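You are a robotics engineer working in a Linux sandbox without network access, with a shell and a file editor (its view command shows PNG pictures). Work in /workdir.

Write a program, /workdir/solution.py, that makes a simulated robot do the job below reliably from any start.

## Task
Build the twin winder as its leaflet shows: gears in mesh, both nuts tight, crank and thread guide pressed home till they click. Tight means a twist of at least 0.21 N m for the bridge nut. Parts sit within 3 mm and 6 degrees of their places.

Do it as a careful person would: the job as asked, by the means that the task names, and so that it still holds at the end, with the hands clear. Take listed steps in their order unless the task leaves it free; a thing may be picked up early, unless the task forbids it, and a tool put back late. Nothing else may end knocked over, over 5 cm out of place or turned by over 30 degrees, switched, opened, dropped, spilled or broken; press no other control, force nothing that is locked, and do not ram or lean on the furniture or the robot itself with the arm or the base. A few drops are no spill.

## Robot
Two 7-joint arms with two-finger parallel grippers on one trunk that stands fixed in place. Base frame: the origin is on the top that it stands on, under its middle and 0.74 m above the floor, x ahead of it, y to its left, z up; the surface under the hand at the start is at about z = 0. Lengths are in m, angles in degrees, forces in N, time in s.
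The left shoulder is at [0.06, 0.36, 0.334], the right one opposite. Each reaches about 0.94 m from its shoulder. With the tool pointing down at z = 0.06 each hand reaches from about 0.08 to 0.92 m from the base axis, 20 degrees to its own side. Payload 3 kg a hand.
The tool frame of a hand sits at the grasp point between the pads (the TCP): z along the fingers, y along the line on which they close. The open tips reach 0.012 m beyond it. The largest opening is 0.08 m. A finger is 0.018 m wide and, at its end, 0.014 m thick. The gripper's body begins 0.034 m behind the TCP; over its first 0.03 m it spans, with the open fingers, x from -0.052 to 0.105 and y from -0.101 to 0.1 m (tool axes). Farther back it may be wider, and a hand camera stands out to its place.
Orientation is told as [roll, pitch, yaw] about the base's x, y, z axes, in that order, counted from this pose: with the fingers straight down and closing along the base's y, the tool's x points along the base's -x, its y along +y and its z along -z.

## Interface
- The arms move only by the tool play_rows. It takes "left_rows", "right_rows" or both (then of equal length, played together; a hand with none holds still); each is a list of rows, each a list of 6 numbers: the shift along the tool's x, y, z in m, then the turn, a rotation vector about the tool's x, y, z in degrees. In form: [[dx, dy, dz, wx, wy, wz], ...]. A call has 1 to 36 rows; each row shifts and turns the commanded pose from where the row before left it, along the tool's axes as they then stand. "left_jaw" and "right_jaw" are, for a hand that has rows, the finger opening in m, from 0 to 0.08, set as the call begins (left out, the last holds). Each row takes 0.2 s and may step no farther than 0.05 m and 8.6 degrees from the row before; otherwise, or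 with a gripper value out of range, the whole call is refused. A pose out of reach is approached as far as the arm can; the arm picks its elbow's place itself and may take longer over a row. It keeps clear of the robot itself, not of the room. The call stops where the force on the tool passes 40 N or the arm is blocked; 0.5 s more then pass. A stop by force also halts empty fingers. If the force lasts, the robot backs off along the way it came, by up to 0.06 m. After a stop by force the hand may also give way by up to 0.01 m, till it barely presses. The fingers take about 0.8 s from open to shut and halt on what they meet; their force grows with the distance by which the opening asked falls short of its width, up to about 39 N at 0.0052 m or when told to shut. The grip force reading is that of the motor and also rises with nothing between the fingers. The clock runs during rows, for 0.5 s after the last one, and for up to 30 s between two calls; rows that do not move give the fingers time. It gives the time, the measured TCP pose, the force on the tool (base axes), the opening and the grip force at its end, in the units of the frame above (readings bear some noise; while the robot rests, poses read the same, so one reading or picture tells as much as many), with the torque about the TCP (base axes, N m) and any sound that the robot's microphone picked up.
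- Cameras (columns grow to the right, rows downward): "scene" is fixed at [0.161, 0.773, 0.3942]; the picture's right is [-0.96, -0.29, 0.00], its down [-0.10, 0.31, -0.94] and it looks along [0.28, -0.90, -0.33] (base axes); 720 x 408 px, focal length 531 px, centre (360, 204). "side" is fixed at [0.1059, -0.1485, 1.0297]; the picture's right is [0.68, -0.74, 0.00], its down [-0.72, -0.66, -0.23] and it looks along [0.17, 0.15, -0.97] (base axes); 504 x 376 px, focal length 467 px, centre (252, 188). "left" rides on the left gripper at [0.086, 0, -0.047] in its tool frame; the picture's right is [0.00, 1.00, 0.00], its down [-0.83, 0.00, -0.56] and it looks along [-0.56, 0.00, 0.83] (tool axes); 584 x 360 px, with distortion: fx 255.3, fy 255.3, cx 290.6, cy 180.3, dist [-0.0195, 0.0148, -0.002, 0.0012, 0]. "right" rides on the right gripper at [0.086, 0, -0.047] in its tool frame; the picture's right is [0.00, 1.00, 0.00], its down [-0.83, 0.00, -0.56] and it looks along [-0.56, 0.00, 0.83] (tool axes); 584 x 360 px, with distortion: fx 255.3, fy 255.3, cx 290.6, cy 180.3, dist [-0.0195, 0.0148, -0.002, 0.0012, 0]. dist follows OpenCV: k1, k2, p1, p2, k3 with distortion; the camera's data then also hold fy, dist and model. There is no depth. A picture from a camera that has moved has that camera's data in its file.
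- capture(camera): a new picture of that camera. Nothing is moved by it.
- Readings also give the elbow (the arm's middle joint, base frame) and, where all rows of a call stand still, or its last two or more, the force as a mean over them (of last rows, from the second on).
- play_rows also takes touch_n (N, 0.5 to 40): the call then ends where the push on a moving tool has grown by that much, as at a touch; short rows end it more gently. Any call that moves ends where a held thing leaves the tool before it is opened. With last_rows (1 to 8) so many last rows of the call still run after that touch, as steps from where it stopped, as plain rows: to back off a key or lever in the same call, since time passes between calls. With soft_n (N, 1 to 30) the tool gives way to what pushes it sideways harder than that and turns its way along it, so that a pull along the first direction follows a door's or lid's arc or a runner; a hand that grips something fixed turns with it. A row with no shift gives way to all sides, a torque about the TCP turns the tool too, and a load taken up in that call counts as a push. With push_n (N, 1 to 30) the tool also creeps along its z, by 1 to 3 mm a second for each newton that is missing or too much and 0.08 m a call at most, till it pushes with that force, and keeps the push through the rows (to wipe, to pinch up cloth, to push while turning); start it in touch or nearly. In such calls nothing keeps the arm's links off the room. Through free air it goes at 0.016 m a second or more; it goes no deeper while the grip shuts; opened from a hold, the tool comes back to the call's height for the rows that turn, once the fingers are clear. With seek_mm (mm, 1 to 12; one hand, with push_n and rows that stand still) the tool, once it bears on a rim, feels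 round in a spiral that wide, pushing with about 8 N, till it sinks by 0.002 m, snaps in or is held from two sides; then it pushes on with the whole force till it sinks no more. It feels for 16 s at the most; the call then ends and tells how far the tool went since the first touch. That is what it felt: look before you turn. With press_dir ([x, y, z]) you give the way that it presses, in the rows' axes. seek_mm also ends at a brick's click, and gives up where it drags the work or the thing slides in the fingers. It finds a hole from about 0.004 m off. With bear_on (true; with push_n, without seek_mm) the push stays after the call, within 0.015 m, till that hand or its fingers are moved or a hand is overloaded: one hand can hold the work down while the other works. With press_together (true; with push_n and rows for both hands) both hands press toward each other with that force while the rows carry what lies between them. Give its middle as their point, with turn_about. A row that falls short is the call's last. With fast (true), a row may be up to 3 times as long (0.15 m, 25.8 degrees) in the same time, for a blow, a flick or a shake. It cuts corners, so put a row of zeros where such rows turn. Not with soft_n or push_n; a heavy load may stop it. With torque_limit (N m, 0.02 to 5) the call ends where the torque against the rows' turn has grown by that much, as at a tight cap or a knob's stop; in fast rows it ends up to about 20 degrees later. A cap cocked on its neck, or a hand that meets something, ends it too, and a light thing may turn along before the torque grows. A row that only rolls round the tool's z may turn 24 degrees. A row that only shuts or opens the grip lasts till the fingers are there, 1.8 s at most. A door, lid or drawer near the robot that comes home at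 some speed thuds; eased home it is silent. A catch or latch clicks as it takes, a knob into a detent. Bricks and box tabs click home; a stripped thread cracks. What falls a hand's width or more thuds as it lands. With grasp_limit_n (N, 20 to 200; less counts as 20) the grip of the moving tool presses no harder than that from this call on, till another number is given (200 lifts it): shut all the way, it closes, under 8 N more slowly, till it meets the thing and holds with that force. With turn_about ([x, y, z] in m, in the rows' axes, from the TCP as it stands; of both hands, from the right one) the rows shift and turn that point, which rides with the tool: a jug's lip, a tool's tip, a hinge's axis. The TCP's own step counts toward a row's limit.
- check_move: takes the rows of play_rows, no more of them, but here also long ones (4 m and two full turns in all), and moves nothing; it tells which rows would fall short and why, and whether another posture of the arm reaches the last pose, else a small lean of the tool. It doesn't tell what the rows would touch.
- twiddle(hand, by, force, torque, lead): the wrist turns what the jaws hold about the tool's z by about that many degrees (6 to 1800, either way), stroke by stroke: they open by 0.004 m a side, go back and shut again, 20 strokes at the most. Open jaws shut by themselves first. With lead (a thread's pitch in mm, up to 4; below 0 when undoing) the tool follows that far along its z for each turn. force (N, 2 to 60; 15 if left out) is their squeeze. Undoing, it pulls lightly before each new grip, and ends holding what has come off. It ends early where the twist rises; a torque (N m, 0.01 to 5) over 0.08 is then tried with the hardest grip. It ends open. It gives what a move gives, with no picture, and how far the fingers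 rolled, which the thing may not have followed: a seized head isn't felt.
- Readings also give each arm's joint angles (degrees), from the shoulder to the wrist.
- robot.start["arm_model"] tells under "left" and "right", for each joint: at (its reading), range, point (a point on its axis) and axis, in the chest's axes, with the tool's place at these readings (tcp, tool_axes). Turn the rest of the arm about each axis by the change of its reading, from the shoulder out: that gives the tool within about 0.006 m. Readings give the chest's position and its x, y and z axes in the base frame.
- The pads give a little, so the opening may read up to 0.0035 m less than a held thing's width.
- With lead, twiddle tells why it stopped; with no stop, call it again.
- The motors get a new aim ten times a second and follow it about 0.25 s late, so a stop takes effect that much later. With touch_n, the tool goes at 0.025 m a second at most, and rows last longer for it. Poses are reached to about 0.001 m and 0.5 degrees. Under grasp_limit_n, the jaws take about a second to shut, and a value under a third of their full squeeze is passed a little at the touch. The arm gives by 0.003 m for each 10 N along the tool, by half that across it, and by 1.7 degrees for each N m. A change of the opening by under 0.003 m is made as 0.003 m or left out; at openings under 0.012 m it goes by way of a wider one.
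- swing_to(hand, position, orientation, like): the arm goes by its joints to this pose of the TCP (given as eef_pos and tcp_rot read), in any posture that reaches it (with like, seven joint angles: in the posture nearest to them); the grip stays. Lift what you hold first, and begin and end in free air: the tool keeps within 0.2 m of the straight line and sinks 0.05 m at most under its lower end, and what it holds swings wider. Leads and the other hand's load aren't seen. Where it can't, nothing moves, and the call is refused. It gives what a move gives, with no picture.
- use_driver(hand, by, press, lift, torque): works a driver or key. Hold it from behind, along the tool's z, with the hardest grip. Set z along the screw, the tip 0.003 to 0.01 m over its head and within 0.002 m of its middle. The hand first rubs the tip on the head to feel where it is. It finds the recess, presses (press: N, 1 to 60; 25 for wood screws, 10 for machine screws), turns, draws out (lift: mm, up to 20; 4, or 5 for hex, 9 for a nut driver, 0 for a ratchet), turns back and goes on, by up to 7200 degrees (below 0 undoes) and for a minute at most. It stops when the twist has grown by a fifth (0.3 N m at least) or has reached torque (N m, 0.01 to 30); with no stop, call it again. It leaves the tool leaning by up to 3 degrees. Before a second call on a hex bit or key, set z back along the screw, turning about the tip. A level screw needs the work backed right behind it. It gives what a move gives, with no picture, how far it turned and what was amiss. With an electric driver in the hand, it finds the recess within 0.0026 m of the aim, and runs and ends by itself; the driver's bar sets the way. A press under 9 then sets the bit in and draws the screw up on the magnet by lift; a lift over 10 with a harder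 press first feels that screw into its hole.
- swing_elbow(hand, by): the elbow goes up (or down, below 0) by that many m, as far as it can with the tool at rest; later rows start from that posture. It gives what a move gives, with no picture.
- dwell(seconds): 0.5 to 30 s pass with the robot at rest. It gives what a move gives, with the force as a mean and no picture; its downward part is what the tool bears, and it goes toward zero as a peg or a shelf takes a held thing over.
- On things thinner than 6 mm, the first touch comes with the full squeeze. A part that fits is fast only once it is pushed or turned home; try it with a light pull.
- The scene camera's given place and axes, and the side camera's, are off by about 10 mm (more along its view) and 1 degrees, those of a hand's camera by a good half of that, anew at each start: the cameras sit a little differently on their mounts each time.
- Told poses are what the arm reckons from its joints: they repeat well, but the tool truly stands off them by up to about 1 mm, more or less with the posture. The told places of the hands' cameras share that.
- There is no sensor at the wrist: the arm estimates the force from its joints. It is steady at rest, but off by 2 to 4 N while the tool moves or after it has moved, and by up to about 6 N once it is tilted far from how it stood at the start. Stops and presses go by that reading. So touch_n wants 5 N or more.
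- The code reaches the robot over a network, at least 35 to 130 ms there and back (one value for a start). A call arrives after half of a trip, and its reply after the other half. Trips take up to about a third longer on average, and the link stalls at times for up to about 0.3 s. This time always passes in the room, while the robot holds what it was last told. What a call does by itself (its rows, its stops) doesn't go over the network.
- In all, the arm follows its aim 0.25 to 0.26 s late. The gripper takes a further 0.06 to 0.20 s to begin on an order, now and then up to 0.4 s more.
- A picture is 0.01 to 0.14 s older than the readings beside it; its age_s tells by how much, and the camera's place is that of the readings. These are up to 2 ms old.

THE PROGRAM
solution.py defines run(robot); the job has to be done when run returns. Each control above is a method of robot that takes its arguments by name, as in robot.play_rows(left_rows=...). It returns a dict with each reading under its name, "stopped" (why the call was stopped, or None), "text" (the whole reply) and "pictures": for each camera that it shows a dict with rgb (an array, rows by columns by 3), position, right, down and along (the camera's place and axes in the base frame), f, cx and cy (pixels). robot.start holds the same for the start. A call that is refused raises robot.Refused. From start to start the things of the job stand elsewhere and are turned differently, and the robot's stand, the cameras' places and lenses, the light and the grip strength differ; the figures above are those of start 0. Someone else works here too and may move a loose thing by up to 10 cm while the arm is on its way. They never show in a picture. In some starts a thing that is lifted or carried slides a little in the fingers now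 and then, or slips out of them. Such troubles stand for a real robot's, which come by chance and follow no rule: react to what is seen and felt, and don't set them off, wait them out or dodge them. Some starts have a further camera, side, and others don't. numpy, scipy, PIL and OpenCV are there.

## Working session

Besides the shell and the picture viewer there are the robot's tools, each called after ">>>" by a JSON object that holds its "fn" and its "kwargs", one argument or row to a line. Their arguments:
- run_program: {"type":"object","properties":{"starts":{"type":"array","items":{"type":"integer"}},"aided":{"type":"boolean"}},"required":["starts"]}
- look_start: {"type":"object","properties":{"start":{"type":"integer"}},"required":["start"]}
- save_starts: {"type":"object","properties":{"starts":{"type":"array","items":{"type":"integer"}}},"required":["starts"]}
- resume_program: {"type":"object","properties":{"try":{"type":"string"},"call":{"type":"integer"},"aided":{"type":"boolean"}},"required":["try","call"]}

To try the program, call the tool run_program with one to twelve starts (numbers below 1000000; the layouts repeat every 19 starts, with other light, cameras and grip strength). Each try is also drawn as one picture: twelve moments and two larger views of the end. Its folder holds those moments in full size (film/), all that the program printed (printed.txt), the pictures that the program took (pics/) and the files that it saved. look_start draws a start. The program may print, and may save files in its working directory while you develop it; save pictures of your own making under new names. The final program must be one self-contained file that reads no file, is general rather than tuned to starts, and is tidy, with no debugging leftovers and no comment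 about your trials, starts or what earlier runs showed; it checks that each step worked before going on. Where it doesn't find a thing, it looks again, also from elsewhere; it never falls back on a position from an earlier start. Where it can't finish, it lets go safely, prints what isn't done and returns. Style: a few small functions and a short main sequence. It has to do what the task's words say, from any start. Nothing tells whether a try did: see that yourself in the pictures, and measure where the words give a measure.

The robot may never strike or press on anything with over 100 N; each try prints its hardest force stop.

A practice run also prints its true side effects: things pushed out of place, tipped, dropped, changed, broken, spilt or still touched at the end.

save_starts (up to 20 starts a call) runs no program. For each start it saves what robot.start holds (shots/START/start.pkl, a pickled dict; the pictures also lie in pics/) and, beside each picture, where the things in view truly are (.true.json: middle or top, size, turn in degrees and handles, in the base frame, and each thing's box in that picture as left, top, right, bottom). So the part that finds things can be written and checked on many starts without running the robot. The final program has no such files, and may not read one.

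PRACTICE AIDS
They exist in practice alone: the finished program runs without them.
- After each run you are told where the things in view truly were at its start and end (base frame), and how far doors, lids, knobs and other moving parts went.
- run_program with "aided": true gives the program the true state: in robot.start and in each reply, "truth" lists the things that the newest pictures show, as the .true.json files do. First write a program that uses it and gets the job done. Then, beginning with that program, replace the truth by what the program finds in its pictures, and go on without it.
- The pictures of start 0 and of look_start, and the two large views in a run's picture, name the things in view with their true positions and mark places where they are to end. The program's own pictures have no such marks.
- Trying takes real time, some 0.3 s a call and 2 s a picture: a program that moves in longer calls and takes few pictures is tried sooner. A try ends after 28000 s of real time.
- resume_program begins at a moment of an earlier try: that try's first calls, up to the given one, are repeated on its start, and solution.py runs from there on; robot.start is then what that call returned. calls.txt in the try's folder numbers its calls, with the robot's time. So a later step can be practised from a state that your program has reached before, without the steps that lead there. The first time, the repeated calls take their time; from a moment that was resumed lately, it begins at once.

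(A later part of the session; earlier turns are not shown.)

>>> {"fn": "run_program", "kwargs": {
  "starts": [104,105,106,107,108,109,110,111,112,113,114,115]
}}

```text
start 104: the program ran to its end; ended at 1496 s after 610 calls; force stops 1, the hardest at 40 N; side effects: none; picture: runs/051_start104/film.png
truly, at the start (base frame, m): brass bush middle [0.085, 0.133, 0.009], turned -119.0 degrees; brass bush middle [0.386, 0.155, 0.018], turned 95.0 degrees; brass bush middle [0.328, 0.182, 0.018], turned -116.0 degrees; brass bush middle [0.448, 0.172, 0.018], turned -84.0 degrees; big gear middle [0.144, 0.125, 0.04], turned -1.0 degrees; spindle gear middle [0.42, 0.306, 0.042], turned 60.0 degrees; idler gear middle [0.326, 0.291, 0.034], turned -176.0 degrees; spindle gear middle [0.489, 0.235, 0.042], turned 173.0 degrees; bridge bar middle [0.465, -0.02, 0.023], turned -90.0 degrees; spacer tube middle [0.162, -0.163, 0.016], turned -129.0 degrees; red thread bobbin middle [0.295, -0.25, 0.016], turned -90.0 degrees; red thread reel middle [0.296, -0.367, 0.033], turned 36.0 degrees; spacer tube middle [0.319, -0.193, 0.025], turned 147.0 degrees; green thread bobbin middle [0.192, -0.28, 0.016], turned -155.0 degrees; green thread reel middle [0.32, -0.315, 0.033], turned -90.0 degrees; bridge nut middle [0.377, -0.187, 0.016], turned 3.0 degrees
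truly, at the end (base frame, m): brass bush middle [0.318, -0.039, 0.024], turned -103.0 degrees; brass bush middle [0.318, -0.01, 0.024], turned 95.0 degrees; brass bush middle [0.318, -0.07, 0.024], turned 180.0 degrees; brass bush middle [0.318, 0.033, 0.024], turned -140.0 degrees; big gear middle [0.318, 0.032, 0.059], turned -12.0 degrees; spindle gear middle [0.317, -0.07, 0.052], turned 150.0 degrees; idler gear middle [0.318, -0.039, 0.044], turned -159.0 degrees; spindle gear middle [0.318, -0.01, 0.052], turned 119.0 degrees; bridge bar middle [0.318, -0.019, 0.061], turned -90.0 degrees; spacer tube middle [0.317, 0.081, 0.041], turned -111.0 degrees; red thread bobbin middle [0.318, -0.009, 0.074], turned -137.0 degrees; red thread reel middle [0.378, -0.009, 0.049], turned 121.0 degrees; spacer tube middle [0.317, -0.119, 0.041], turned -153.0 degrees; green thread bobbin middle [0.317, -0.07, 0.074], turned 115.0 degrees; green thread reel middle [0.377, -0.07, 0.049], turned 133.0 degrees; bridge nut middle [0.317, -0.119, 0.072], turned 151.0 degrees
Setback: the bush has slipped.
Setback: the spindle gear has slipped.
Setback: the guide is not where it was.
Setback: the red reel has slipped.
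The winder is built.

start 105: the program ran to its end; ended at 2636 s after 1257 calls; force stops 0; side effects: none; picture: runs/051_start105/film.png
truly, at the start (base frame, m): brass bush middle [0.153, 0.236, 0.009], turned 2.0 degrees; brass bush middle [0.34, 0.159, 0.018], turned 60.0 degrees; brass bush middle [0.487, 0.173, 0.018], turned -147.0 degrees; brass bush middle [0.425, 0.084, 0.018], turned 77.0 degrees; big gear middle [0.3, 0.29, 0.046], turned 53.0 degrees; spindle gear middle [0.178, 0.285, 0.033], turned 94.0 degrees; idler gear middle [0.152, 0.127, 0.025], turned -81.0 degrees; spindle gear middle [0.441, 0.278, 0.042], turned 151.0 degrees; bridge bar middle [0.465, -0.02, 0.023], turned -90.0 degrees; spacer tube middle [0.216, -0.066, 0.025], turned 129.0 degrees; red thread bobbin middle [0.295, -0.25, 0.016], turned -90.0 degrees; red thread reel middle [0.312, -0.402, 0.024], turned 174.0 degrees; spacer tube middle [0.277, -0.199, 0.025], turned -123.0 degrees; green thread bobbin middle [0.159, -0.251, 0.007], turned 21.0 degrees; green thread reel middle [0.333, -0.323, 0.033], turned 14.0 degrees; bridge nut middle [0.379, -0.234, 0.016], turned -105.0 degrees
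truly, at the end (base frame, m): brass bush middle [0.327, -0.013, 0.024], turned 94.0 degrees; brass bush middle [0.326, 0.089, 0.024], turned 149.0 degrees; brass bush middle [0.327, 0.017, 0.024], turned -43.0 degrees; brass bush middle [0.327, 0.048, 0.024], turned 33.0 degrees; big gear middle [0.326, 0.089, 0.059], turned 155.0 degrees; spindle gear middle [0.327, 0.047, 0.052], turned -178.0 degrees; idler gear middle [0.327, 0.017, 0.044], turned -40.0 degrees; spindle gear middle [0.327, -0.013, 0.052], turned -92.0 degrees; bridge bar middle [0.327, 0.037, 0.061], turned -90.0 degrees; spacer tube middle [0.326, -0.063, 0.041], turned 130.0 degrees; red thread bobbin middle [0.327, 0.047, 0.074], turned 46.0 degrees; red thread reel middle [0.386, 0.048, 0.049], turned 67.0 degrees; spacer tube middle [0.327, 0.138, 0.041], turned -109.0 degrees; green thread bobbin middle [0.327, -0.013, 0.074], turned -68.0 degrees; green thread reel middle [0.386, -0.013, 0.049], turned -17.0 degrees; bridge nut middle [0.327, 0.138, 0.072], turned -108.0 degrees
Setback: the idler gear has slipped.
Setback: the big gear is not where it was.
Setback: the big gear is not where it was.
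Setback: the crank has slipped.
Setback: the crank is not to be seen.
Setback: the crank is not to be seen.
Setback: the crank is not to be seen.
Setback: the crank is not to be seen.
Setback: the crank is not to be seen.
Setback: the crank is not to be seen.
Setback: the crank is not to be seen.
Setback: the crank is not to be seen.
Setback: the crank is not to be seen.
Setback: the crank is not to be seen.
Setback: the crank is not to be seen.
Stopped: the crank could not be fitted. Not done: crank

start 106: the program ran to its end; ended at 1675 s after 684 calls; force stops 0; side effects: none; picture: runs/051_start106/film.png
truly, at the start (base frame, m): brass bush middle [0.124, 0.221, 0.008], turned 90.0 degrees; brass bush middle [0.296, 0.098, 0.018], turned -127.0 degrees; brass bush middle [0.373, 0.057, 0.018], turned 120.0 degrees; brass bush middle [0.341, 0.134, 0.018], turned -126.0 degrees; big gear middle [0.121, 0.128, 0.04], turned 57.0 degrees; spindle gear middle [0.376, 0.232, 0.042], turned 132.0 degrees; idler gear middle [0.24, 0.227, 0.03], turned -132.0 degrees; spindle gear middle [0.427, 0.165, 0.042], turned -50.0 degrees; bridge bar middle [0.415, -0.07, 0.023], turned -90.0 degrees; spacer tube middle [0.084, -0.158, 0.016], turned 110.0 degrees; red thread bobbin middle [0.245, -0.3, 0.016], turned -90.0 degrees; red thread reel middle [0.271, -0.471, 0.015], turned 175.0 degrees; spacer tube middle [0.222, -0.249, 0.025], turned -67.0 degrees; green thread bobbin middle [0.042, -0.12, 0.007], turned -165.0 degrees; green thread reel middle [0.215, -0.388, 0.033], turned -10.0 degrees; bridge nut middle [0.303, -0.277, 0.016], turned 2.0 degrees
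truly, at the end (base frame, m): brass bush middle [0.267, -0.09, 0.024], turned -79.0 degrees; brass bush middle [0.267, -0.119, 0.024], turned 89.0 degrees; brass bush middle [0.268, -0.059, 0.024], turned -140.0 degrees; big gear middle [0.268, -0.019, 0.059], turned 71.0 degrees; spindle gear middle [0.268, -0.059, 0.052], turned -59.0 degrees; idler gear middle [0.268, -0.09, 0.044], turned 0.0 degrees; spindle gear middle [0.267, -0.119, 0.052], turned -123.0 degrees; bridge bar middle [0.268, -0.07, 0.061], turned -90.0 degrees; spacer tube middle [0.268, 0.03, 0.041], turned 97.0 degrees; red thread bobbin middle [0.268, -0.059, 0.074], turned 14.0 degrees; red thread reel middle [0.327, -0.06, 0.049], turned 122.0 degrees; spacer tube middle [0.267, -0.17, 0.041], turned 10.0 degrees; green thread bobbin middle [0.267, -0.119, 0.074], turned 45.0 degrees; green thread reel middle [0.327, -0.12, 0.049], turned -70.0 degrees; bridge nut middle [0.267, 0.031, 0.072], turned -136.0 degrees; bridge nut middle [0.267, -0.169, 0.072], turned 110.0 degrees
Setback: the spacer is not where it was.
Setback: the red reel is not where it was.
The winder is built.

start 107: the program ran to its end; ended at 1367 s after 534 calls; force stops 0; side effects: none; picture: runs/051_start107/film.png
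truly, at the start (base frame, m): brass bush middle [0.229, 0.293, 0.018], turned 7.0 degrees; brass bush middle [0.296, 0.189, 0.018], turned -73.0 degrees; brass bush middle [0.424, 0.185, 0.018], turned -113.0 degrees; brass bush middle [0.477, 0.187, 0.018], turned -151.0 degrees; big gear middle [0.292, 0.279, 0.049], turned 16.0 degrees; spindle gear middle [0.387, 0.313, 0.042], turned -75.0 degrees; idler gear middle [0.195, 0.14, 0.034], turned -39.0 degrees; spindle gear middle [0.442, 0.308, 0.042], turned 118.0 degrees; bridge bar middle [0.465, -0.02, 0.023], turned -90.0 degrees; spacer tube middle [0.176, -0.246, 0.016], turned 178.0 degrees; red thread bobbin middle [0.295, -0.25, 0.016], turned -90.0 degrees; red thread reel middle [0.29, -0.423, 0.015], turned -176.0 degrees; spacer tube middle [0.345, -0.228, 0.025], turned 117.0 degrees; green thread bobbin middle [0.138, -0.138, 0.007], turned 0.0 degrees; green thread reel middle [0.289, -0.332, 0.033], turned -53.0 degrees; bridge nut middle [0.36, -0.185, 0.016], turned -90.0 degrees
truly, at the end (base frame, m): brass bush middle [0.318, 0.033, 0.024], turned 96.0 degrees; brass bush middle [0.318, -0.04, 0.024], turned -103.0 degrees; brass bush middle [0.317, -0.009, 0.024], turned -176.0 degrees; brass bush middle [0.317, -0.069, 0.024], turned 133.0 degrees; big gear middle [0.317, 0.032, 0.059], turned -72.0 degrees; spindle gear middle [0.317, -0.069, 0.052], turned 30.0 degrees; idler gear middle [0.318, -0.039, 0.044], turned -42.0 degrees; spindle gear middle [0.317, -0.009, 0.052], turned -59.0 degrees; bridge bar middle [0.318, -0.019, 0.061], turned -90.0 degrees; spacer tube middle [0.318, 0.08, 0.041], turned 75.0 degrees; red thread bobbin middle [0.317, -0.009, 0.074], turned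 42.0 degrees; red thread reel middle [0.378, -0.009, 0.049], turned 0.0 degrees; spacer tube middle [0.318, -0.119, 0.041], turned 117.0 degrees; green thread bobbin middle [0.317, -0.069, 0.074], turned -151.0 degrees; green thread reel middle [0.378, -0.069, 0.049], turned 158.0 degrees; bridge nut middle [0.317, 0.081, 0.072], turned -92.0 degrees
Setback: the nut is not where it was.
The winder is built.

start 108: the program ran to its end; ended at 490 s after 256 calls; force stops 0; side effects: none; picture: runs/051_start108/film.png
truly, at the start (base frame, m): brass bush middle [0.028, 0.155, 0.009], turned 95.0 degrees; brass bush middle [0.375, 0.243, 0.018], turned -89.0 degrees; brass bush middle [0.42, 0.218, 0.018], turned -80.0 degrees; brass bush middle [0.375, 0.129, 0.018], turned 162.0 degrees; big gear middle [0.197, 0.214, 0.049], turned -127.0 degrees; spindle gear middle [0.135, 0.132, 0.033], turned 75.0 degrees; idler gear middle [0.103, 0.181, 0.025], turned -3.0 degrees; spindle gear middle [0.485, 0.276, 0.01], turned -91.0 degrees; bridge bar middle [0.415, 0.03, 0.023], turned -90.0 degrees; spacer tube middle [0.15, -0.009, 0.025], turned 114.0 degrees; red thread bobbin middle [0.245, -0.2, 0.016], turned -90.0 degrees; red thread reel middle [0.205, -0.373, 0.015], turned 8.0 degrees; spacer tube middle [0.244, -0.151, 0.025], turned -52.0 degrees; green thread bobbin middle [0.186, -0.061, 0.016], turned 180.0 degrees; green thread reel middle [0.28, -0.299, 0.033], turned 24.0 degrees; bridge nut middle [0.31, -0.135, 0.016], turned -90.0 degrees
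truly, at the end (base frame, m): brass bush middle [0.268, 0.01, 0.024], turned 168.0 degrees; brass bush middle [0.269, 0.083, 0.024], turned -134.0 degrees; brass bush middle [0.268, 0.04, 0.024], turned -65.0 degrees; brass bush middle [0.268, -0.02, 0.024], turned 66.0 degrees; big gear middle [0.197, 0.214, 0.049], turned -127.0 degrees; spindle gear middle [0.268, -0.02, 0.052], turned 121.0 degrees; idler gear middle [0.011, 0.208, 0.021], turned 2.0 degrees; spindle gear middle [0.485, 0.276, 0.01], turned -91.0 degrees; bridge bar middle [0.415, 0.03, 0.023], turned -90.0 degrees; spacer tube middle [0.15, -0.009, 0.025], turned 114.0 degrees; red thread bobbin middle [0.245, -0.2, 0.016], turned -90.0 degrees; red thread reel middle [0.205, -0.373, 0.015], turned 8.0 degrees; spacer tube middle [0.244, -0.151, 0.025], turned -52.0 degrees; green thread bobbin middle [0.186, -0.061, 0.016], turned 180.0 degrees; green thread reel middle [0.28, -0.299, 0.033], turned 24.0 degrees; bridge nut middle [0.31, -0.135, 0.016], turned -90.0 degrees
Setback: the bush is not where it was.
Setback: the bush is not where it was.
Setback: the idler gear is not where it was.
Setback: the right arm found no way.
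Setback: the right arm found no way.
Setback: the right arm found no way.
Setback: the right arm found no way.
Setback: the right arm found no way.
Setback: the right arm found no way.
Setback: the right arm found no way.
Setback: the right arm found no way.
Setback: the right arm found no way.
Setback: the left arm found no way.
Setback: the left arm found no way.
Stopped: the idler gear could not be fitted. Not done: idler gear, spindle gear, big gear, spacer, spacer, bar, nut, nut, guide, red reel, green reel, red bobbin, green bobbin, crank

start 109: the program ran to its end; ended at 1315 s after 521 calls; force stops 0; side effects: none; picture: runs/051_start109/film.png
truly, at the start (base frame, m): brass bush middle [0.234, 0.04, 0.018], turned 3.0 degrees; brass bush middle [0.426, 0.12, 0.018], turned 157.0 degrees; brass bush middle [0.424, -0.012, 0.018], turned -104.0 degrees; brass bush middle [0.39, 0.145, 0.018], turned -90.0 degrees; big gear middle [0.236, 0.305, 0.049], turned 91.0 degrees; spindle gear middle [0.178, 0.105, 0.033], turned 52.0 degrees; idler gear middle [0.143, 0.179, 0.015], turned -162.0 degrees; spindle gear middle [0.477, 0.214, 0.042], turned 139.0 degrees; bridge bar middle [0.465, -0.02, 0.023], turned -90.0 degrees; spacer tube middle [0.192, -0.213, 0.025], turned 140.0 degrees; red thread bobbin middle [0.295, -0.25, 0.016], turned -90.0 degrees; red thread reel middle [0.278, -0.371, 0.033], turned -127.0 degrees; spacer tube middle [0.295, -0.185, 0.025], turned -90.0 degrees; green thread bobbin middle [0.245, -0.074, 0.016], turned 136.0 degrees; green thread reel middle [0.32, -0.315, 0.033], turned -90.0 degrees; bridge nut middle [0.36, -0.185, 0.016], turned -90.0 degrees
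truly, at the end (base frame, m): brass bush middle [0.317, 0.033, 0.024], turned 6.0 degrees; brass bush middle [0.318, -0.009, 0.024], turned 137.0 degrees; brass bush middle [0.317, -0.07, 0.024], turned -57.0 degrees; brass bush middle [0.317, -0.039, 0.024], turned -135.0 degrees; big gear middle [0.318, 0.031, 0.059], turned 156.0 degrees; spindle gear middle [0.317, -0.07, 0.052], turned 90.0 degrees; idler gear middle [0.317, -0.039, 0.044], turned 120.0 degrees; spindle gear middle [0.318, -0.009, 0.052], turned 90.0 degrees; bridge bar middle [0.317, -0.02, 0.061], turned -90.0 degrees; spacer tube middle [0.317, 0.081, 0.041], turned 125.0 degrees; red thread bobbin middle [0.318, -0.009, 0.074], turned 165.0 degrees; red thread reel middle [0.376, -0.01, 0.049], turned -170.0 degrees; spacer tube middle [0.317, -0.12, 0.041], turned 0.0 degrees; green thread bobbin middle [0.317, -0.07, 0.074], turned 94.0 degrees; green thread reel middle [0.378, -0.07, 0.049], turned 105.0 degrees; bridge nut middle [0.317, 0.08, 0.072], turned 161.0 degrees
The winder is built.

start 110: the program ran to its end; ended at 1472 s after 614 calls; force stops 1, the hardest at 40 N; side effects: none; picture: runs/051_start110/film.png
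truly, at the start (base frame, m): brass bush middle [0.239, 0.062, 0.018], turned 30.0 degrees; brass bush middle [0.451, 0.147, 0.018], turned 179.0 degrees; brass bush middle [0.28, 0.191, 0.018], turned -79.0 degrees; brass bush middle [0.491, 0.14, 0.018], turned 125.0 degrees; big gear middle [0.263, 0.286, 0.046], turned -80.0 degrees; spindle gear middle [0.246, 0.011, 0.042], turned -132.0 degrees; idler gear middle [0.178, 0.109, 0.025], turned 164.0 degrees; spindle gear middle [0.479, 0.231, 0.042], turned -70.0 degrees; bridge bar middle [0.465, -0.02, 0.023], turned -90.0 degrees; spacer tube middle [0.204, -0.145, 0.025], turned 103.0 degrees; red thread bobbin middle [0.295, -0.25, 0.016], turned -90.0 degrees; red thread reel middle [0.251, -0.4, 0.024], turned 102.0 degrees; spacer tube middle [0.295, -0.185, 0.025], turned -90.0 degrees; green thread bobbin middle [0.149, -0.2, 0.007], turned 155.0 degrees; green thread reel middle [0.283, -0.427, 0.015], turned 3.0 degrees; bridge nut middle [0.348, -0.219, 0.016], turned -85.0 degrees
truly, at the end (base frame, m): brass bush middle [0.318, 0.033, 0.024], turned 83.0 degrees; brass bush middle [0.317, -0.04, 0.024], turned -136.0 degrees; brass bush middle [0.317, -0.069, 0.024], turned -98.0 degrees; brass bush middle [0.317, -0.009, 0.024], turned -115.0 degrees; big gear middle [0.318, 0.033, 0.059], turned 72.0 degrees; spindle gear middle [0.317, -0.069, 0.052], turned -119.0 degrees; idler gear middle [0.317, -0.04, 0.044], turned -160.0 degrees; spindle gear middle [0.317, -0.009, 0.052], turned -91.0 degrees; bridge bar middle [0.318, -0.019, 0.061], turned -90.0 degrees; spacer tube middle [0.318, 0.08, 0.041], turned 88.0 degrees; red thread bobbin middle [0.317, -0.009, 0.074], turned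 -15.0 degrees; red thread reel middle [0.377, -0.009, 0.049], turned 26.0 degrees; spacer tube middle [0.317, -0.12, 0.041], turned 15.0 degrees; green thread bobbin middle [0.317, -0.069, 0.074], turned -114.0 degrees; green thread reel middle [0.378, -0.069, 0.049], turned 165.0 degrees; bridge nut middle [0.317, 0.081, 0.072], turned 153.0 degrees
Setback: the idler gear is not where it was.
Setback: the big gear is not where it was.
Setback: the big gear is not home.
Setback: the nut is not home.
The winder is built.

start 111: the program ran to its end; ended at 1530 s after 612 calls; force stops 0; side effects: none; picture: runs/051_start111/film.png
truly, at the start (base frame, m): brass bush middle [0.205, 0.062, 0.018], turned 127.0 degrees; brass bush middle [0.328, 0.096, 0.018], turned -95.0 degrees; brass bush middle [0.438, 0.104, 0.018], turned 124.0 degrees; brass bush middle [0.37, 0.094, 0.018], turned 167.0 degrees; big gear middle [0.144, 0.233, 0.049], turned 134.0 degrees; spindle gear middle [0.198, -0.066, 0.042], turned 54.0 degrees; idler gear middle [0.107, 0.023, 0.025], turned -171.0 degrees; spindle gear middle [0.423, 0.182, 0.042], turned -116.0 degrees; bridge bar middle [0.415, -0.07, 0.023], turned -90.0 degrees; spacer tube middle [0.142, -0.246, 0.025], turned 20.0 degrees; red thread bobbin middle [0.245, -0.3, 0.016], turned -90.0 degrees; red thread reel middle [0.282, -0.427, 0.033], turned 58.0 degrees; spacer tube middle [0.286, -0.227, 0.025], turned 138.0 degrees; green thread bobbin middle [0.192, -0.194, 0.016], turned -118.0 degrees; green thread reel middle [0.222, -0.462, 0.015], turned 2.0 degrees; bridge nut middle [0.334, -0.234, 0.016], turned -143.0 degrees
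truly, at the end (base frame, m): brass bush middle [0.268, -0.06, 0.024], turned -108.0 degrees; brass bush middle [0.269, -0.12, 0.024], turned 120.0 degrees; brass bush middle [0.267, -0.018, 0.024], turned -133.0 degrees; big gear middle [0.268, -0.018, 0.059], turned -144.0 degrees; spindle gear middle [0.269, -0.12, 0.052], turned 92.0 degrees; idler gear middle [0.269, -0.09, 0.044], turned -161.0 degrees; spindle gear middle [0.268, -0.059, 0.052], turned 91.0 degrees; bridge bar middle [0.269, -0.07, 0.061], turned -90.0 degrees; spacer tube middle [0.269, -0.17, 0.041], turned -100.0 degrees; red thread bobbin middle [0.268, -0.059, 0.074], turned 27.0 degrees; red thread reel middle [0.327, -0.059, 0.049], turned -71.0 degrees; spacer tube middle [0.267, 0.031, 0.041], turned -146.0 degrees; green thread bobbin middle [0.269, -0.12, 0.074], turned -40.0 degrees; green thread reel middle [0.329, -0.12, 0.049], turned -74.0 degrees; bridge nut middle [0.267, 0.03, 0.072], turned -158.0 degrees; bridge nut middle [0.268, -0.17, 0.072], turned 156.0 degrees
Setback: the fingers did not close on the bush.
Setback: the red reel has slipped.
The winder is built.

start 112: the program ran to its end; ended at 1684 s after 673 calls; force stops 1, the hardest at 59 N; side effects: none; picture: runs/051_start112/film.png
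truly, at the start (base frame, m): brass bush middle [0.256, 0.32, 0.018], turned 167.0 degrees; brass bush middle [0.305, 0.224, 0.018], turned -94.0 degrees; brass bush middle [0.396, 0.211, 0.018], turned -108.0 degrees; brass bush middle [0.36, -0.132, 0.018], turned 179.0 degrees; big gear middle [0.315, 0.343, 0.049], turned -87.0 degrees; spindle gear middle [0.103, 0.18, 0.033], turned 52.0 degrees; idler gear middle [0.167, 0.048, 0.034], turned 2.0 degrees; spindle gear middle [0.455, 0.284, 0.033], turned -5.0 degrees; bridge bar middle [0.415, 0.03, 0.023], turned -90.0 degrees; spacer tube middle [0.131, -0.135, 0.016], turned 165.0 degrees; red thread bobbin middle [0.245, -0.2, 0.016], turned -90.0 degrees; red thread reel middle [0.2, -0.265, 0.033], turned -90.0 degrees; spacer tube middle [0.33, -0.186, 0.025], turned 173.0 degrees; green thread bobbin middle [0.088, -0.224, 0.007], turned -42.0 degrees; green thread reel middle [0.204, -0.372, 0.015], turned 7.0 degrees; bridge nut middle [0.241, -0.144, 0.016], turned -98.0 degrees
truly, at the end (base frame, m): brass bush middle [0.268, 0.083, 0.024], turned 62.0 degrees; brass bush middle [0.267, 0.01, 0.024], turned -166.0 degrees; brass bush middle [0.268, 0.041, 0.024], turned 157.0 degrees; brass bush middle [0.268, -0.019, 0.024], turned 149.0 degrees; big gear middle [0.268, 0.082, 0.059], turned 36.0 degrees; spindle gear middle [0.268, -0.019, 0.052], turned 1.0 degrees; idler gear middle [0.268, 0.01, 0.044], turned -19.0 degrees; spindle gear middle [0.268, 0.041, 0.052], turned -61.0 degrees; bridge bar middle [0.268, 0.031, 0.061], turned -90.0 degrees; spacer tube middle [0.267, -0.069, 0.041], turned -74.0 degrees; red thread bobbin middle [0.268, 0.041, 0.074], turned 104.0 degrees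; red thread reel middle [0.327, 0.041, 0.049], turned -165.0 degrees; spacer tube middle [0.268, 0.131, 0.041], turned -157.0 degrees; green thread bobbin middle [0.268, -0.019, 0.074], turned -176.0 degrees; green thread reel middle [0.328, -0.019, 0.049], turned -2.0 degrees; bridge nut middle [0.268, 0.13, 0.072], turned -101.0 degrees
Setback: the spacer has slipped.
Setback: the guide has slipped.
Setback: the green reel has slipped.
The winder is built.

start 113: the program ran to its end; ended at 1365 s after 543 calls; force stops 0; side effects: none; picture: runs/051_start113/film.png
truly, at the start (base frame, m): brass bush middle [0.385, 0.216, 0.018], turned 92.0 degrees; brass bush middle [0.29, 0.045, 0.018], turned -90.0 degrees; brass bush middle [0.484, 0.069, 0.018], turned -115.0 degrees; brass bush middle [0.306, 0.088, 0.018], turned 178.0 degrees; big gear middle [0.176, 0.116, 0.04], turned 65.0 degrees; spindle gear middle [0.294, 0.16, 0.042], turned 179.0 degrees; idler gear middle [0.144, -0.096, 0.025], turned 69.0 degrees; spindle gear middle [0.48, 0.174, 0.042], turned 86.0 degrees; bridge bar middle [0.465, -0.12, 0.023], turned -90.0 degrees; spacer tube middle [0.229, -0.244, 0.025], turned -156.0 degrees; red thread bobbin middle [0.295, -0.35, 0.016], turned -90.0 degrees; red thread reel middle [0.304, -0.527, 0.015], turned 10.0 degrees; spacer tube middle [0.308, -0.27, 0.025], turned 49.0 degrees; green thread bobbin middle [0.24, -0.129, 0.016], turned -144.0 degrees; green thread reel middle [0.32, -0.415, 0.033], turned -90.0 degrees; bridge nut middle [0.36, -0.285, 0.016], turned -90.0 degrees
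truly, at the end (base frame, m): big gear middle [0.317, -0.069, 0.059], turned 108.0 degrees; spindle gear middle [0.317, -0.169, 0.052], turned 149.0 degrees; idler gear middle [0.317, -0.14, 0.044], turned 180.0 degrees; spindle gear middle [0.317, -0.11, 0.052], turned 30.0 degrees; bridge bar middle [0.317, -0.121, 0.061], turned -90.0 degrees; spacer tube middle [0.317, -0.019, 0.041], turned -67.0 degrees; red thread bobbin middle [0.317, -0.11, 0.074], turned -96.0 degrees; red thread reel middle [0.377, -0.109, 0.049], turned -58.0 degrees; green thread bobbin middle [0.317, -0.169, 0.074], turned -173.0 degrees; green thread reel middle [0.377, -0.17, 0.049], turned 135.0 degrees; bridge nut middle [0.317, -0.02, 0.072], turned -107.0 degrees; bridge nut middle [0.317, -0.22, 0.072], turned 116.0 degrees; crank middle [0.317, -0.085, 0.103], turned -89.0 degrees; thread guide middle [0.377, -0.045, 0.042], turned 71.0 degrees; green shorts middle [0.373, 0.423, 0.029], its own corners (two of the hem, then the upper outer ends) [[0.326, 0.432, 0.001], [0.331, 0.32, 0.001], [0.446, 0.301, 0.005], [0.471, 0.439, 0.003]], the middle of its top edge [0.397, 0.342, 0.001], 19% lying open
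Setback: the guide cannot be handed over.
The winder is built.

start 114: the program ran to its end; ended at 1592 s after 641 calls; force stops 0; side effects: none; picture: runs/051_start114/film.png
truly, at the start (base frame, m): brass bush middle [0.237, 0.097, 0.018], turned -170.0 degrees; brass bush middle [0.356, 0.144, 0.018], turned -28.0 degrees; brass bush middle [0.49, 0.182, 0.018], turned -140.0 degrees; brass bush middle [0.431, 0.164, 0.018], turned 70.0 degrees; big gear middle [0.151, 0.09, 0.04], turned 75.0 degrees; spindle gear middle [0.15, 0.214, 0.01], turned 135.0 degrees; idler gear middle [0.306, 0.302, 0.034], turned 12.0 degrees; spindle gear middle [0.505, 0.267, 0.033], turned -168.0 degrees; bridge bar middle [0.465, -0.02, 0.023], turned -90.0 degrees; spacer tube middle [0.239, -0.09, 0.025], turned 31.0 degrees; red thread bobbin middle [0.295, -0.25, 0.016], turned -90.0 degrees; red thread reel middle [0.248, -0.396, 0.024], turned 43.0 degrees; spacer tube middle [0.295, -0.185, 0.025], turned -90.0 degrees; green thread bobbin middle [0.184, -0.314, 0.012], turned 102.0 degrees; green thread reel middle [0.312, -0.412, 0.015], turned -177.0 degrees; bridge nut middle [0.344, -0.208, 0.016], turned 41.0 degrees
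truly, at the end (base frame, m): brass bush middle [0.317, -0.07, 0.024], turned 176.0 degrees; brass bush middle [0.317, -0.009, 0.024], turned -21.0 degrees; brass bush middle [0.318, -0.04, 0.024], turned -104.0 degrees; brass bush middle [0.317, 0.032, 0.024], turned 59.0 degrees; big gear middle [0.318, 0.032, 0.059], turned 47.0 degrees; spindle gear middle [0.318, -0.009, 0.052], turned -120.0 degrees; idler gear middle [0.318, -0.04, 0.044], turned 39.0 degrees; spindle gear middle [0.317, -0.069, 0.052], turned -92.0 degrees; bridge bar middle [0.317, -0.019, 0.061], turned -90.0 degrees; spacer tube middle [0.317, 0.081, 0.041], turned 121.0 degrees; red thread bobbin middle [0.318, -0.009, 0.074], turned 28.0 degrees; red thread reel middle [0.377, -0.009, 0.049], turned -31.0 degrees; spacer tube middle [0.317, -0.119, 0.041], turned 34.0 degrees; green thread bobbin middle [0.317, -0.069, 0.074], turned 127.0 degrees; green thread reel middle [0.378, -0.069, 0.049], turned 113.0 degrees; bridge nut middle [0.317, 0.081, 0.072], turned 99.0 degrees
Setback: the spindle gear has slipped.
Setback: the spindle gear has slipped.
Setback: there is no room for the fingers at the green bobbin.
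The winder is built.

start 115: the program ran to its end; ended at 1538 s after 615 calls; force stops 1, the hardest at 63 N; side effects: none; picture: runs/051_start115/film.png
truly, at the start (base frame, m): brass bush middle [0.127, 0.193, 0.009], turned -65.0 degrees; brass bush middle [0.406, 0.132, 0.018], turned -83.0 degrees; brass bush middle [0.422, 0.083, 0.018], turned 74.0 degrees; brass bush middle [0.315, 0.127, 0.018], turned 14.0 degrees; big gear middle [0.212, 0.27, 0.049], turned -84.0 degrees; spindle gear middle [0.325, 0.213, 0.042], turned -25.0 degrees; idler gear middle [0.115, 0.084, 0.025], turned 174.0 degrees; spindle gear middle [0.432, 0.229, 0.042], turned 130.0 degrees; bridge bar middle [0.415, -0.07, 0.023], turned -90.0 degrees; spacer tube middle [0.097, -0.128, 0.016], turned 117.0 degrees; red thread bobbin middle [0.245, -0.3, 0.016], turned -90.0 degrees; red thread reel middle [0.212, -0.413, 0.033], turned 4.0 degrees; spacer tube middle [0.295, -0.283, 0.025], turned 44.0 degrees; green thread bobbin middle [0.18, -0.086, 0.016], turned -113.0 degrees; green thread reel middle [0.27, -0.365, 0.033], turned -90.0 degrees; bridge nut middle [0.31, -0.235, 0.016], turned -90.0 degrees
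truly, at the end (base frame, m): brass bush middle [0.267, -0.119, 0.024], turned 41.0 degrees; brass bush middle [0.268, -0.06, 0.024], turned -142.0 degrees; brass bush middle [0.267, -0.018, 0.024], turned 59.0 degrees; brass bush middle [0.267, -0.089, 0.024], turned 5.0 degrees; big gear middle [0.267, -0.019, 0.059], turned 0.0 degrees; spindle gear middle [0.267, -0.119, 0.052], turned -62.0 degrees; idler gear middle [0.268, -0.09, 0.044], turned -141.0 degrees; spindle gear middle [0.268, -0.06, 0.052], turned -150.0 degrees; bridge bar middle [0.267, -0.07, 0.061], turned -90.0 degrees; spacer tube middle [0.267, 0.031, 0.041], turned 117.0 degrees; red thread bobbin middle [0.268, -0.06, 0.074], turned 13.0 degrees; red thread reel middle [0.327, -0.059, 0.049], turned -66.0 degrees; spacer tube middle [0.267, -0.169, 0.041], turned -136.0 degrees; green thread bobbin middle [0.267, -0.12, 0.074], turned -144.0 degrees; green thread reel middle [0.328, -0.12, 0.049], turned 0.0 degrees; bridge nut middle [0.267, 0.031, 0.072], turned 149.0 degrees
Setback: the bar has slipped.
Setback: the right arm met something on its way.
The winder is built.
```

View /workdir/runs/051_start105/film.png

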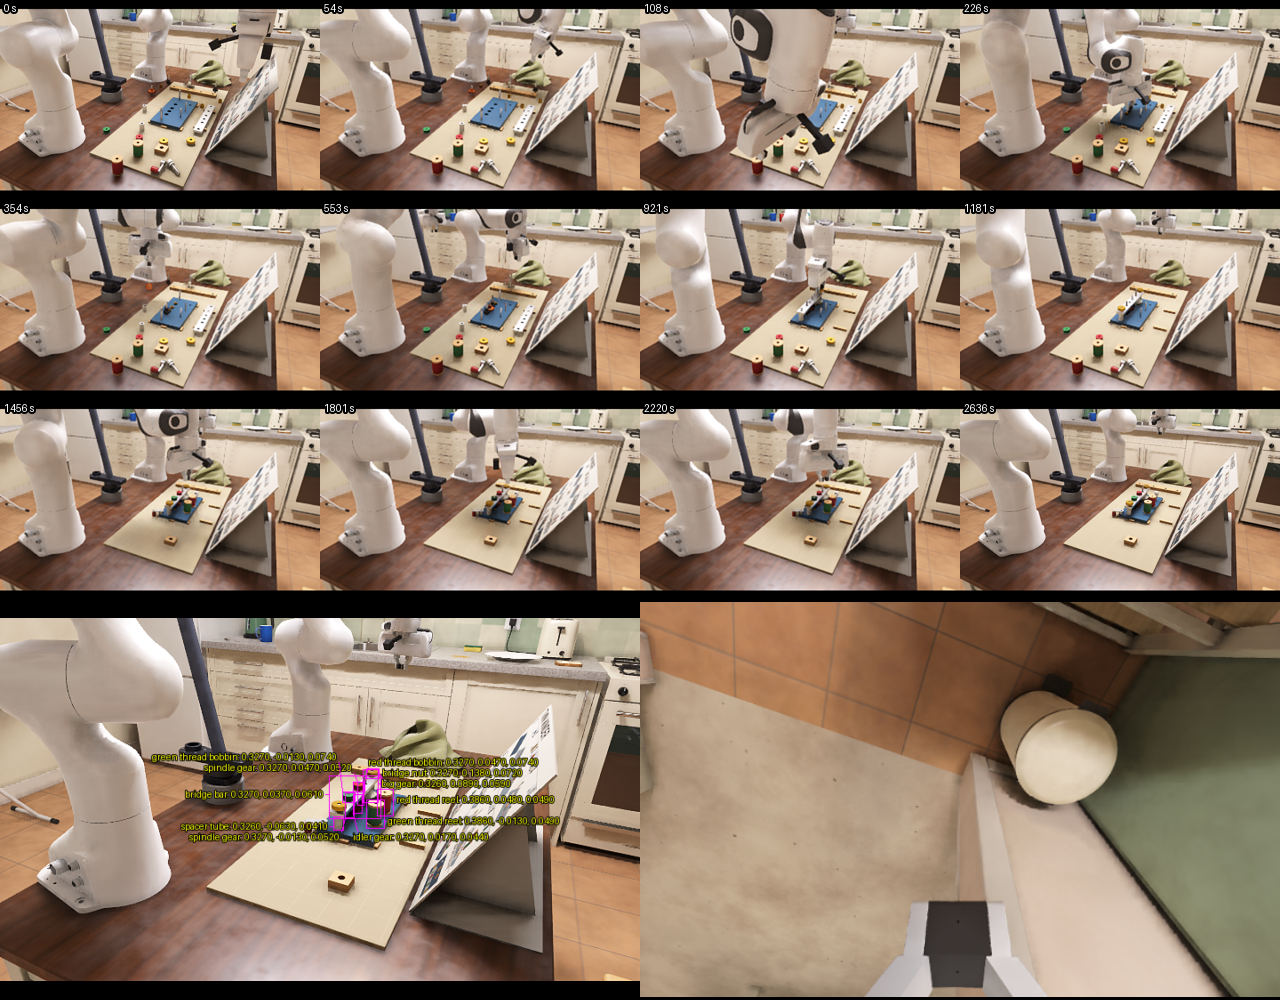

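View /workdir/runs/051_start108/film.png

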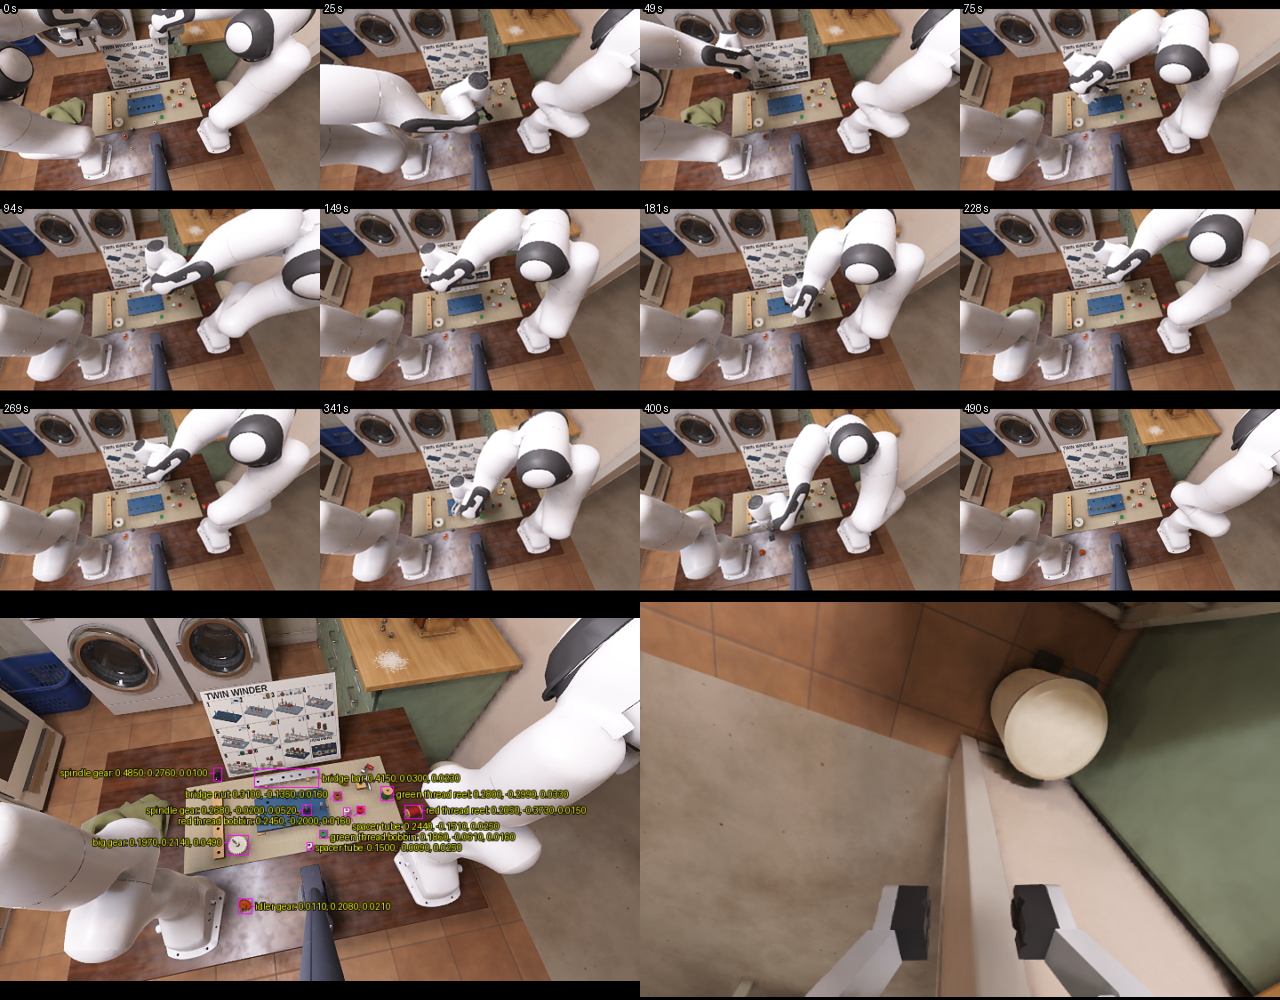

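```bash
cd /workdir && ls src runs/051_start105 && cat s_dev.py && cat harness.py && tail -40 runs/051_start108/calls.txt | cut -c1-260
```

```text
runs/051_start105:
calls.txt
film
film.png
pics
printed.txt
solution.py

src:
a_geom.py
b_shape.py
c_kit.py
d_see.py
f_arm.py
g_robot.py
h_bench.py
i_survey.py
j_plan.py
k_hold.py
l_seat.py
m_main.py
import sys
sys.path.insert(0,'/workdir')
from harness import *
def run(robot):
    bench=begin(robot)
    try:
        for part in bench.parts:
            if not part.fitted: install(bench, part)
        print("The winder is built.")
    except (Setback, robot.Refused) as trouble:
        print(f"Stopped: {trouble}.")
    with contextlib.suppress(Setback, robot.Refused):
        recover(bench)
        for arm in bench.arms: bench.park(arm)
"dev only: logging robot proxy, checkpoints, survey cache"
from dv import *
import os,re
T0=time.time()
def short(t):
    for a,b in ((r'; the commanded pose[^|]*',''),(r'stops so far[^|]*',''),(r'the force on the tool changed by as much as was asked','touch'),(r'stopped in row (\d+) \((left|right) hand\)',r'STOP \1'),(r'the (left|right) tool went since the first touch','went')): t=re.sub(a,b,t)
    return t
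class Proxy:
    def __init__(s,r): s._r=r; s.start=r.start; s.Refused=r.Refused; s.n=0; s.quiet=False
    def __getattr__(s,k):
        f=getattr(s._r,k)
        def g(**a):
            s.n+=1
            try: r=f(**a)
            except s.Refused as e: log(f'    #{s.n} {k} REFUSED',e); s.n-=1; raise
            if k=='capture': log(f'    #{s.n} capture',a['camera']); return r
            h=a.get('hand') or ('left' if 'left_rows' in a else 'right')
            o={x:(round(y,4) if isinstance(y,float) else y) for x,y in a.items() if x not in('hand','position','orientation','like','press_dir',h+'_rows')}
            extra=short(' | '.join(l for l in r['text'].split('\n') if not re.match(r'(time|left_|right_|chest |(left|right) joints allow)',l)))
            log(f"    #{s.n} t{r['time']} w{time.time()-T0:.0f} {k[:5]} {h[0]}",o or '',np.multiply(r[h+'_eef_pos'],1000),'F',r[h+'_force'],'gap',round(r[h+'_finger_gap']*1000,1),extra[:400],*([r[h+'_joint angles'][6]] if k=='twiddle' else []))
            if k=='swing_to' and abs(np.subtract(r[h+'_joint angles'],a['like'])).max()>15: log('    posture differs',np.round(a['like']),r[h+'_joint angles'])
            return r
        return g
def startno(): return int(re.search(r'start(\d+)',os.getcwd()).group(1))
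def state(b):
    return dict(model=b.robot.start['arm_model'],plate=b.plate,n=b.robot.n,
      parts=[{k:v for k,v in vars(p).items() if k not in('shape','tried','place')} for p in b.parts],
      arms=[{k:(b.parts.index(v) if k=='load' and v else v) for k,v in vars(a).items() if k not in('robot','other','chain','reply')} for a in b.arms])
def restore(b,s,full=True):
    b.plate=s['plate']
    for p,d in zip(b.parts,s['parts']): vars(p).update(d); p.shape=SHAPES[p.kind]; p.fit=FITS[p.kind]
    for a,d in zip(b.arms,s['arms']):
        if full:
            vars(a).update(d); a.load=None if d['load'] is None else b.parts[d['load']]
        else: a.mount_error,a.palette,a.told_error=d['mount_error'],d['palette'],d['told_error']; a.read(a.reply)
def checkpoint(b,name=''):
    pickle.dump(state(b),open(f'ck_{b.robot.n}.pkl','wb')); log('== CHECKPOINT',b.robot.n,name)
import dv; dv.checkpoint=checkpoint
def begin(robot,resume=None):
    r=Proxy(robot)
    if resume:
        s=pickle.load(open(f'/workdir/runs/{resume[0]}/ck_{resume[1]}.pkl','rb'))
        base=pickle.load(open('/workdir/cache/start%d.pkl'%startno(),'rb'))
        r.start={**base,**{k:v for k,v in robot.start.items()}}; r.n=s['n']; b=Bench(r); restore(b,s); return b
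    os.makedirs('/workdir/cache',exist_ok=True)
    pickle.dump({k:v for k,v in robot.start.items() if k!='pictures'},open('/workdir/cache/start%d.pkl'%startno(),'wb'))
    b=Bench(r); f='/workdir/cache/survey%d.pkl'%startno()
    if os.path.exists(f): restore(b,pickle.load(open(f,'rb')),False)
    else:
        V=survey(b); pickle.dump(state(b),open(f,'wb'))
        pickle.dump({a.side:(a.mount_error,b.plate,[dict(rgb=x.rgb,lens=x.lens,told=a.told_error@x.told,screens=[p for s,p in x.screens if s is not LEAFLET]) for x in V if x.palette is a.palette]) for a in b.arms},open('survey.pkl','wb'))
        for a in b.arms: log('mount',P(a.mount_error),a.told_error[:3,3])
        log('plate',P(b.plate))
    for p in b.parts: log('part',p.kind,None if p.pose is None else P(p.pose),round(getattr(p,'score',0),2))
    return b
217 416.9 s play_rows
218 418.4 s play_rows
219 420.4 s play_rows
220 420.5 s capture
221 422.5 s swing_to
222 424.1 s swing_to
223 425.9 s swing_to
224 427.8 s swing_to
225 427.9 s capture
226 430.5 s play_rows
227 430.6 s capture
228 432.5 s play_rows
229 433.3 s swing_to
230 435.4 s swing_to
231 437.2 s swing_to
232 438.5 s swing_to
233 438.6 s capture
234 438.8 s capture
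235 440.1 s swing_to
236 440.2 s capture
237 442.4 s swing_to
238 444.4 s swing_to
239 444.5 s capture
240 446.3 s swing_to
241 446.4 s capture
242 449.2 s swing_to
243 451.1 s swing_to
244 454.8 s swing_to
245 454.9 s capture
246 465.3 s swing_to
247 468.3 s swing_to
248 469.9 s swing_to
249 472.6 s swing_to
250 475.0 s swing_to
251 477.5 s swing_to
252 479.9 s swing_to
253 482.3 s swing_to
254 484.7 s swing_to
255 487.2 s swing_to
256 489.7 s swing_to
```

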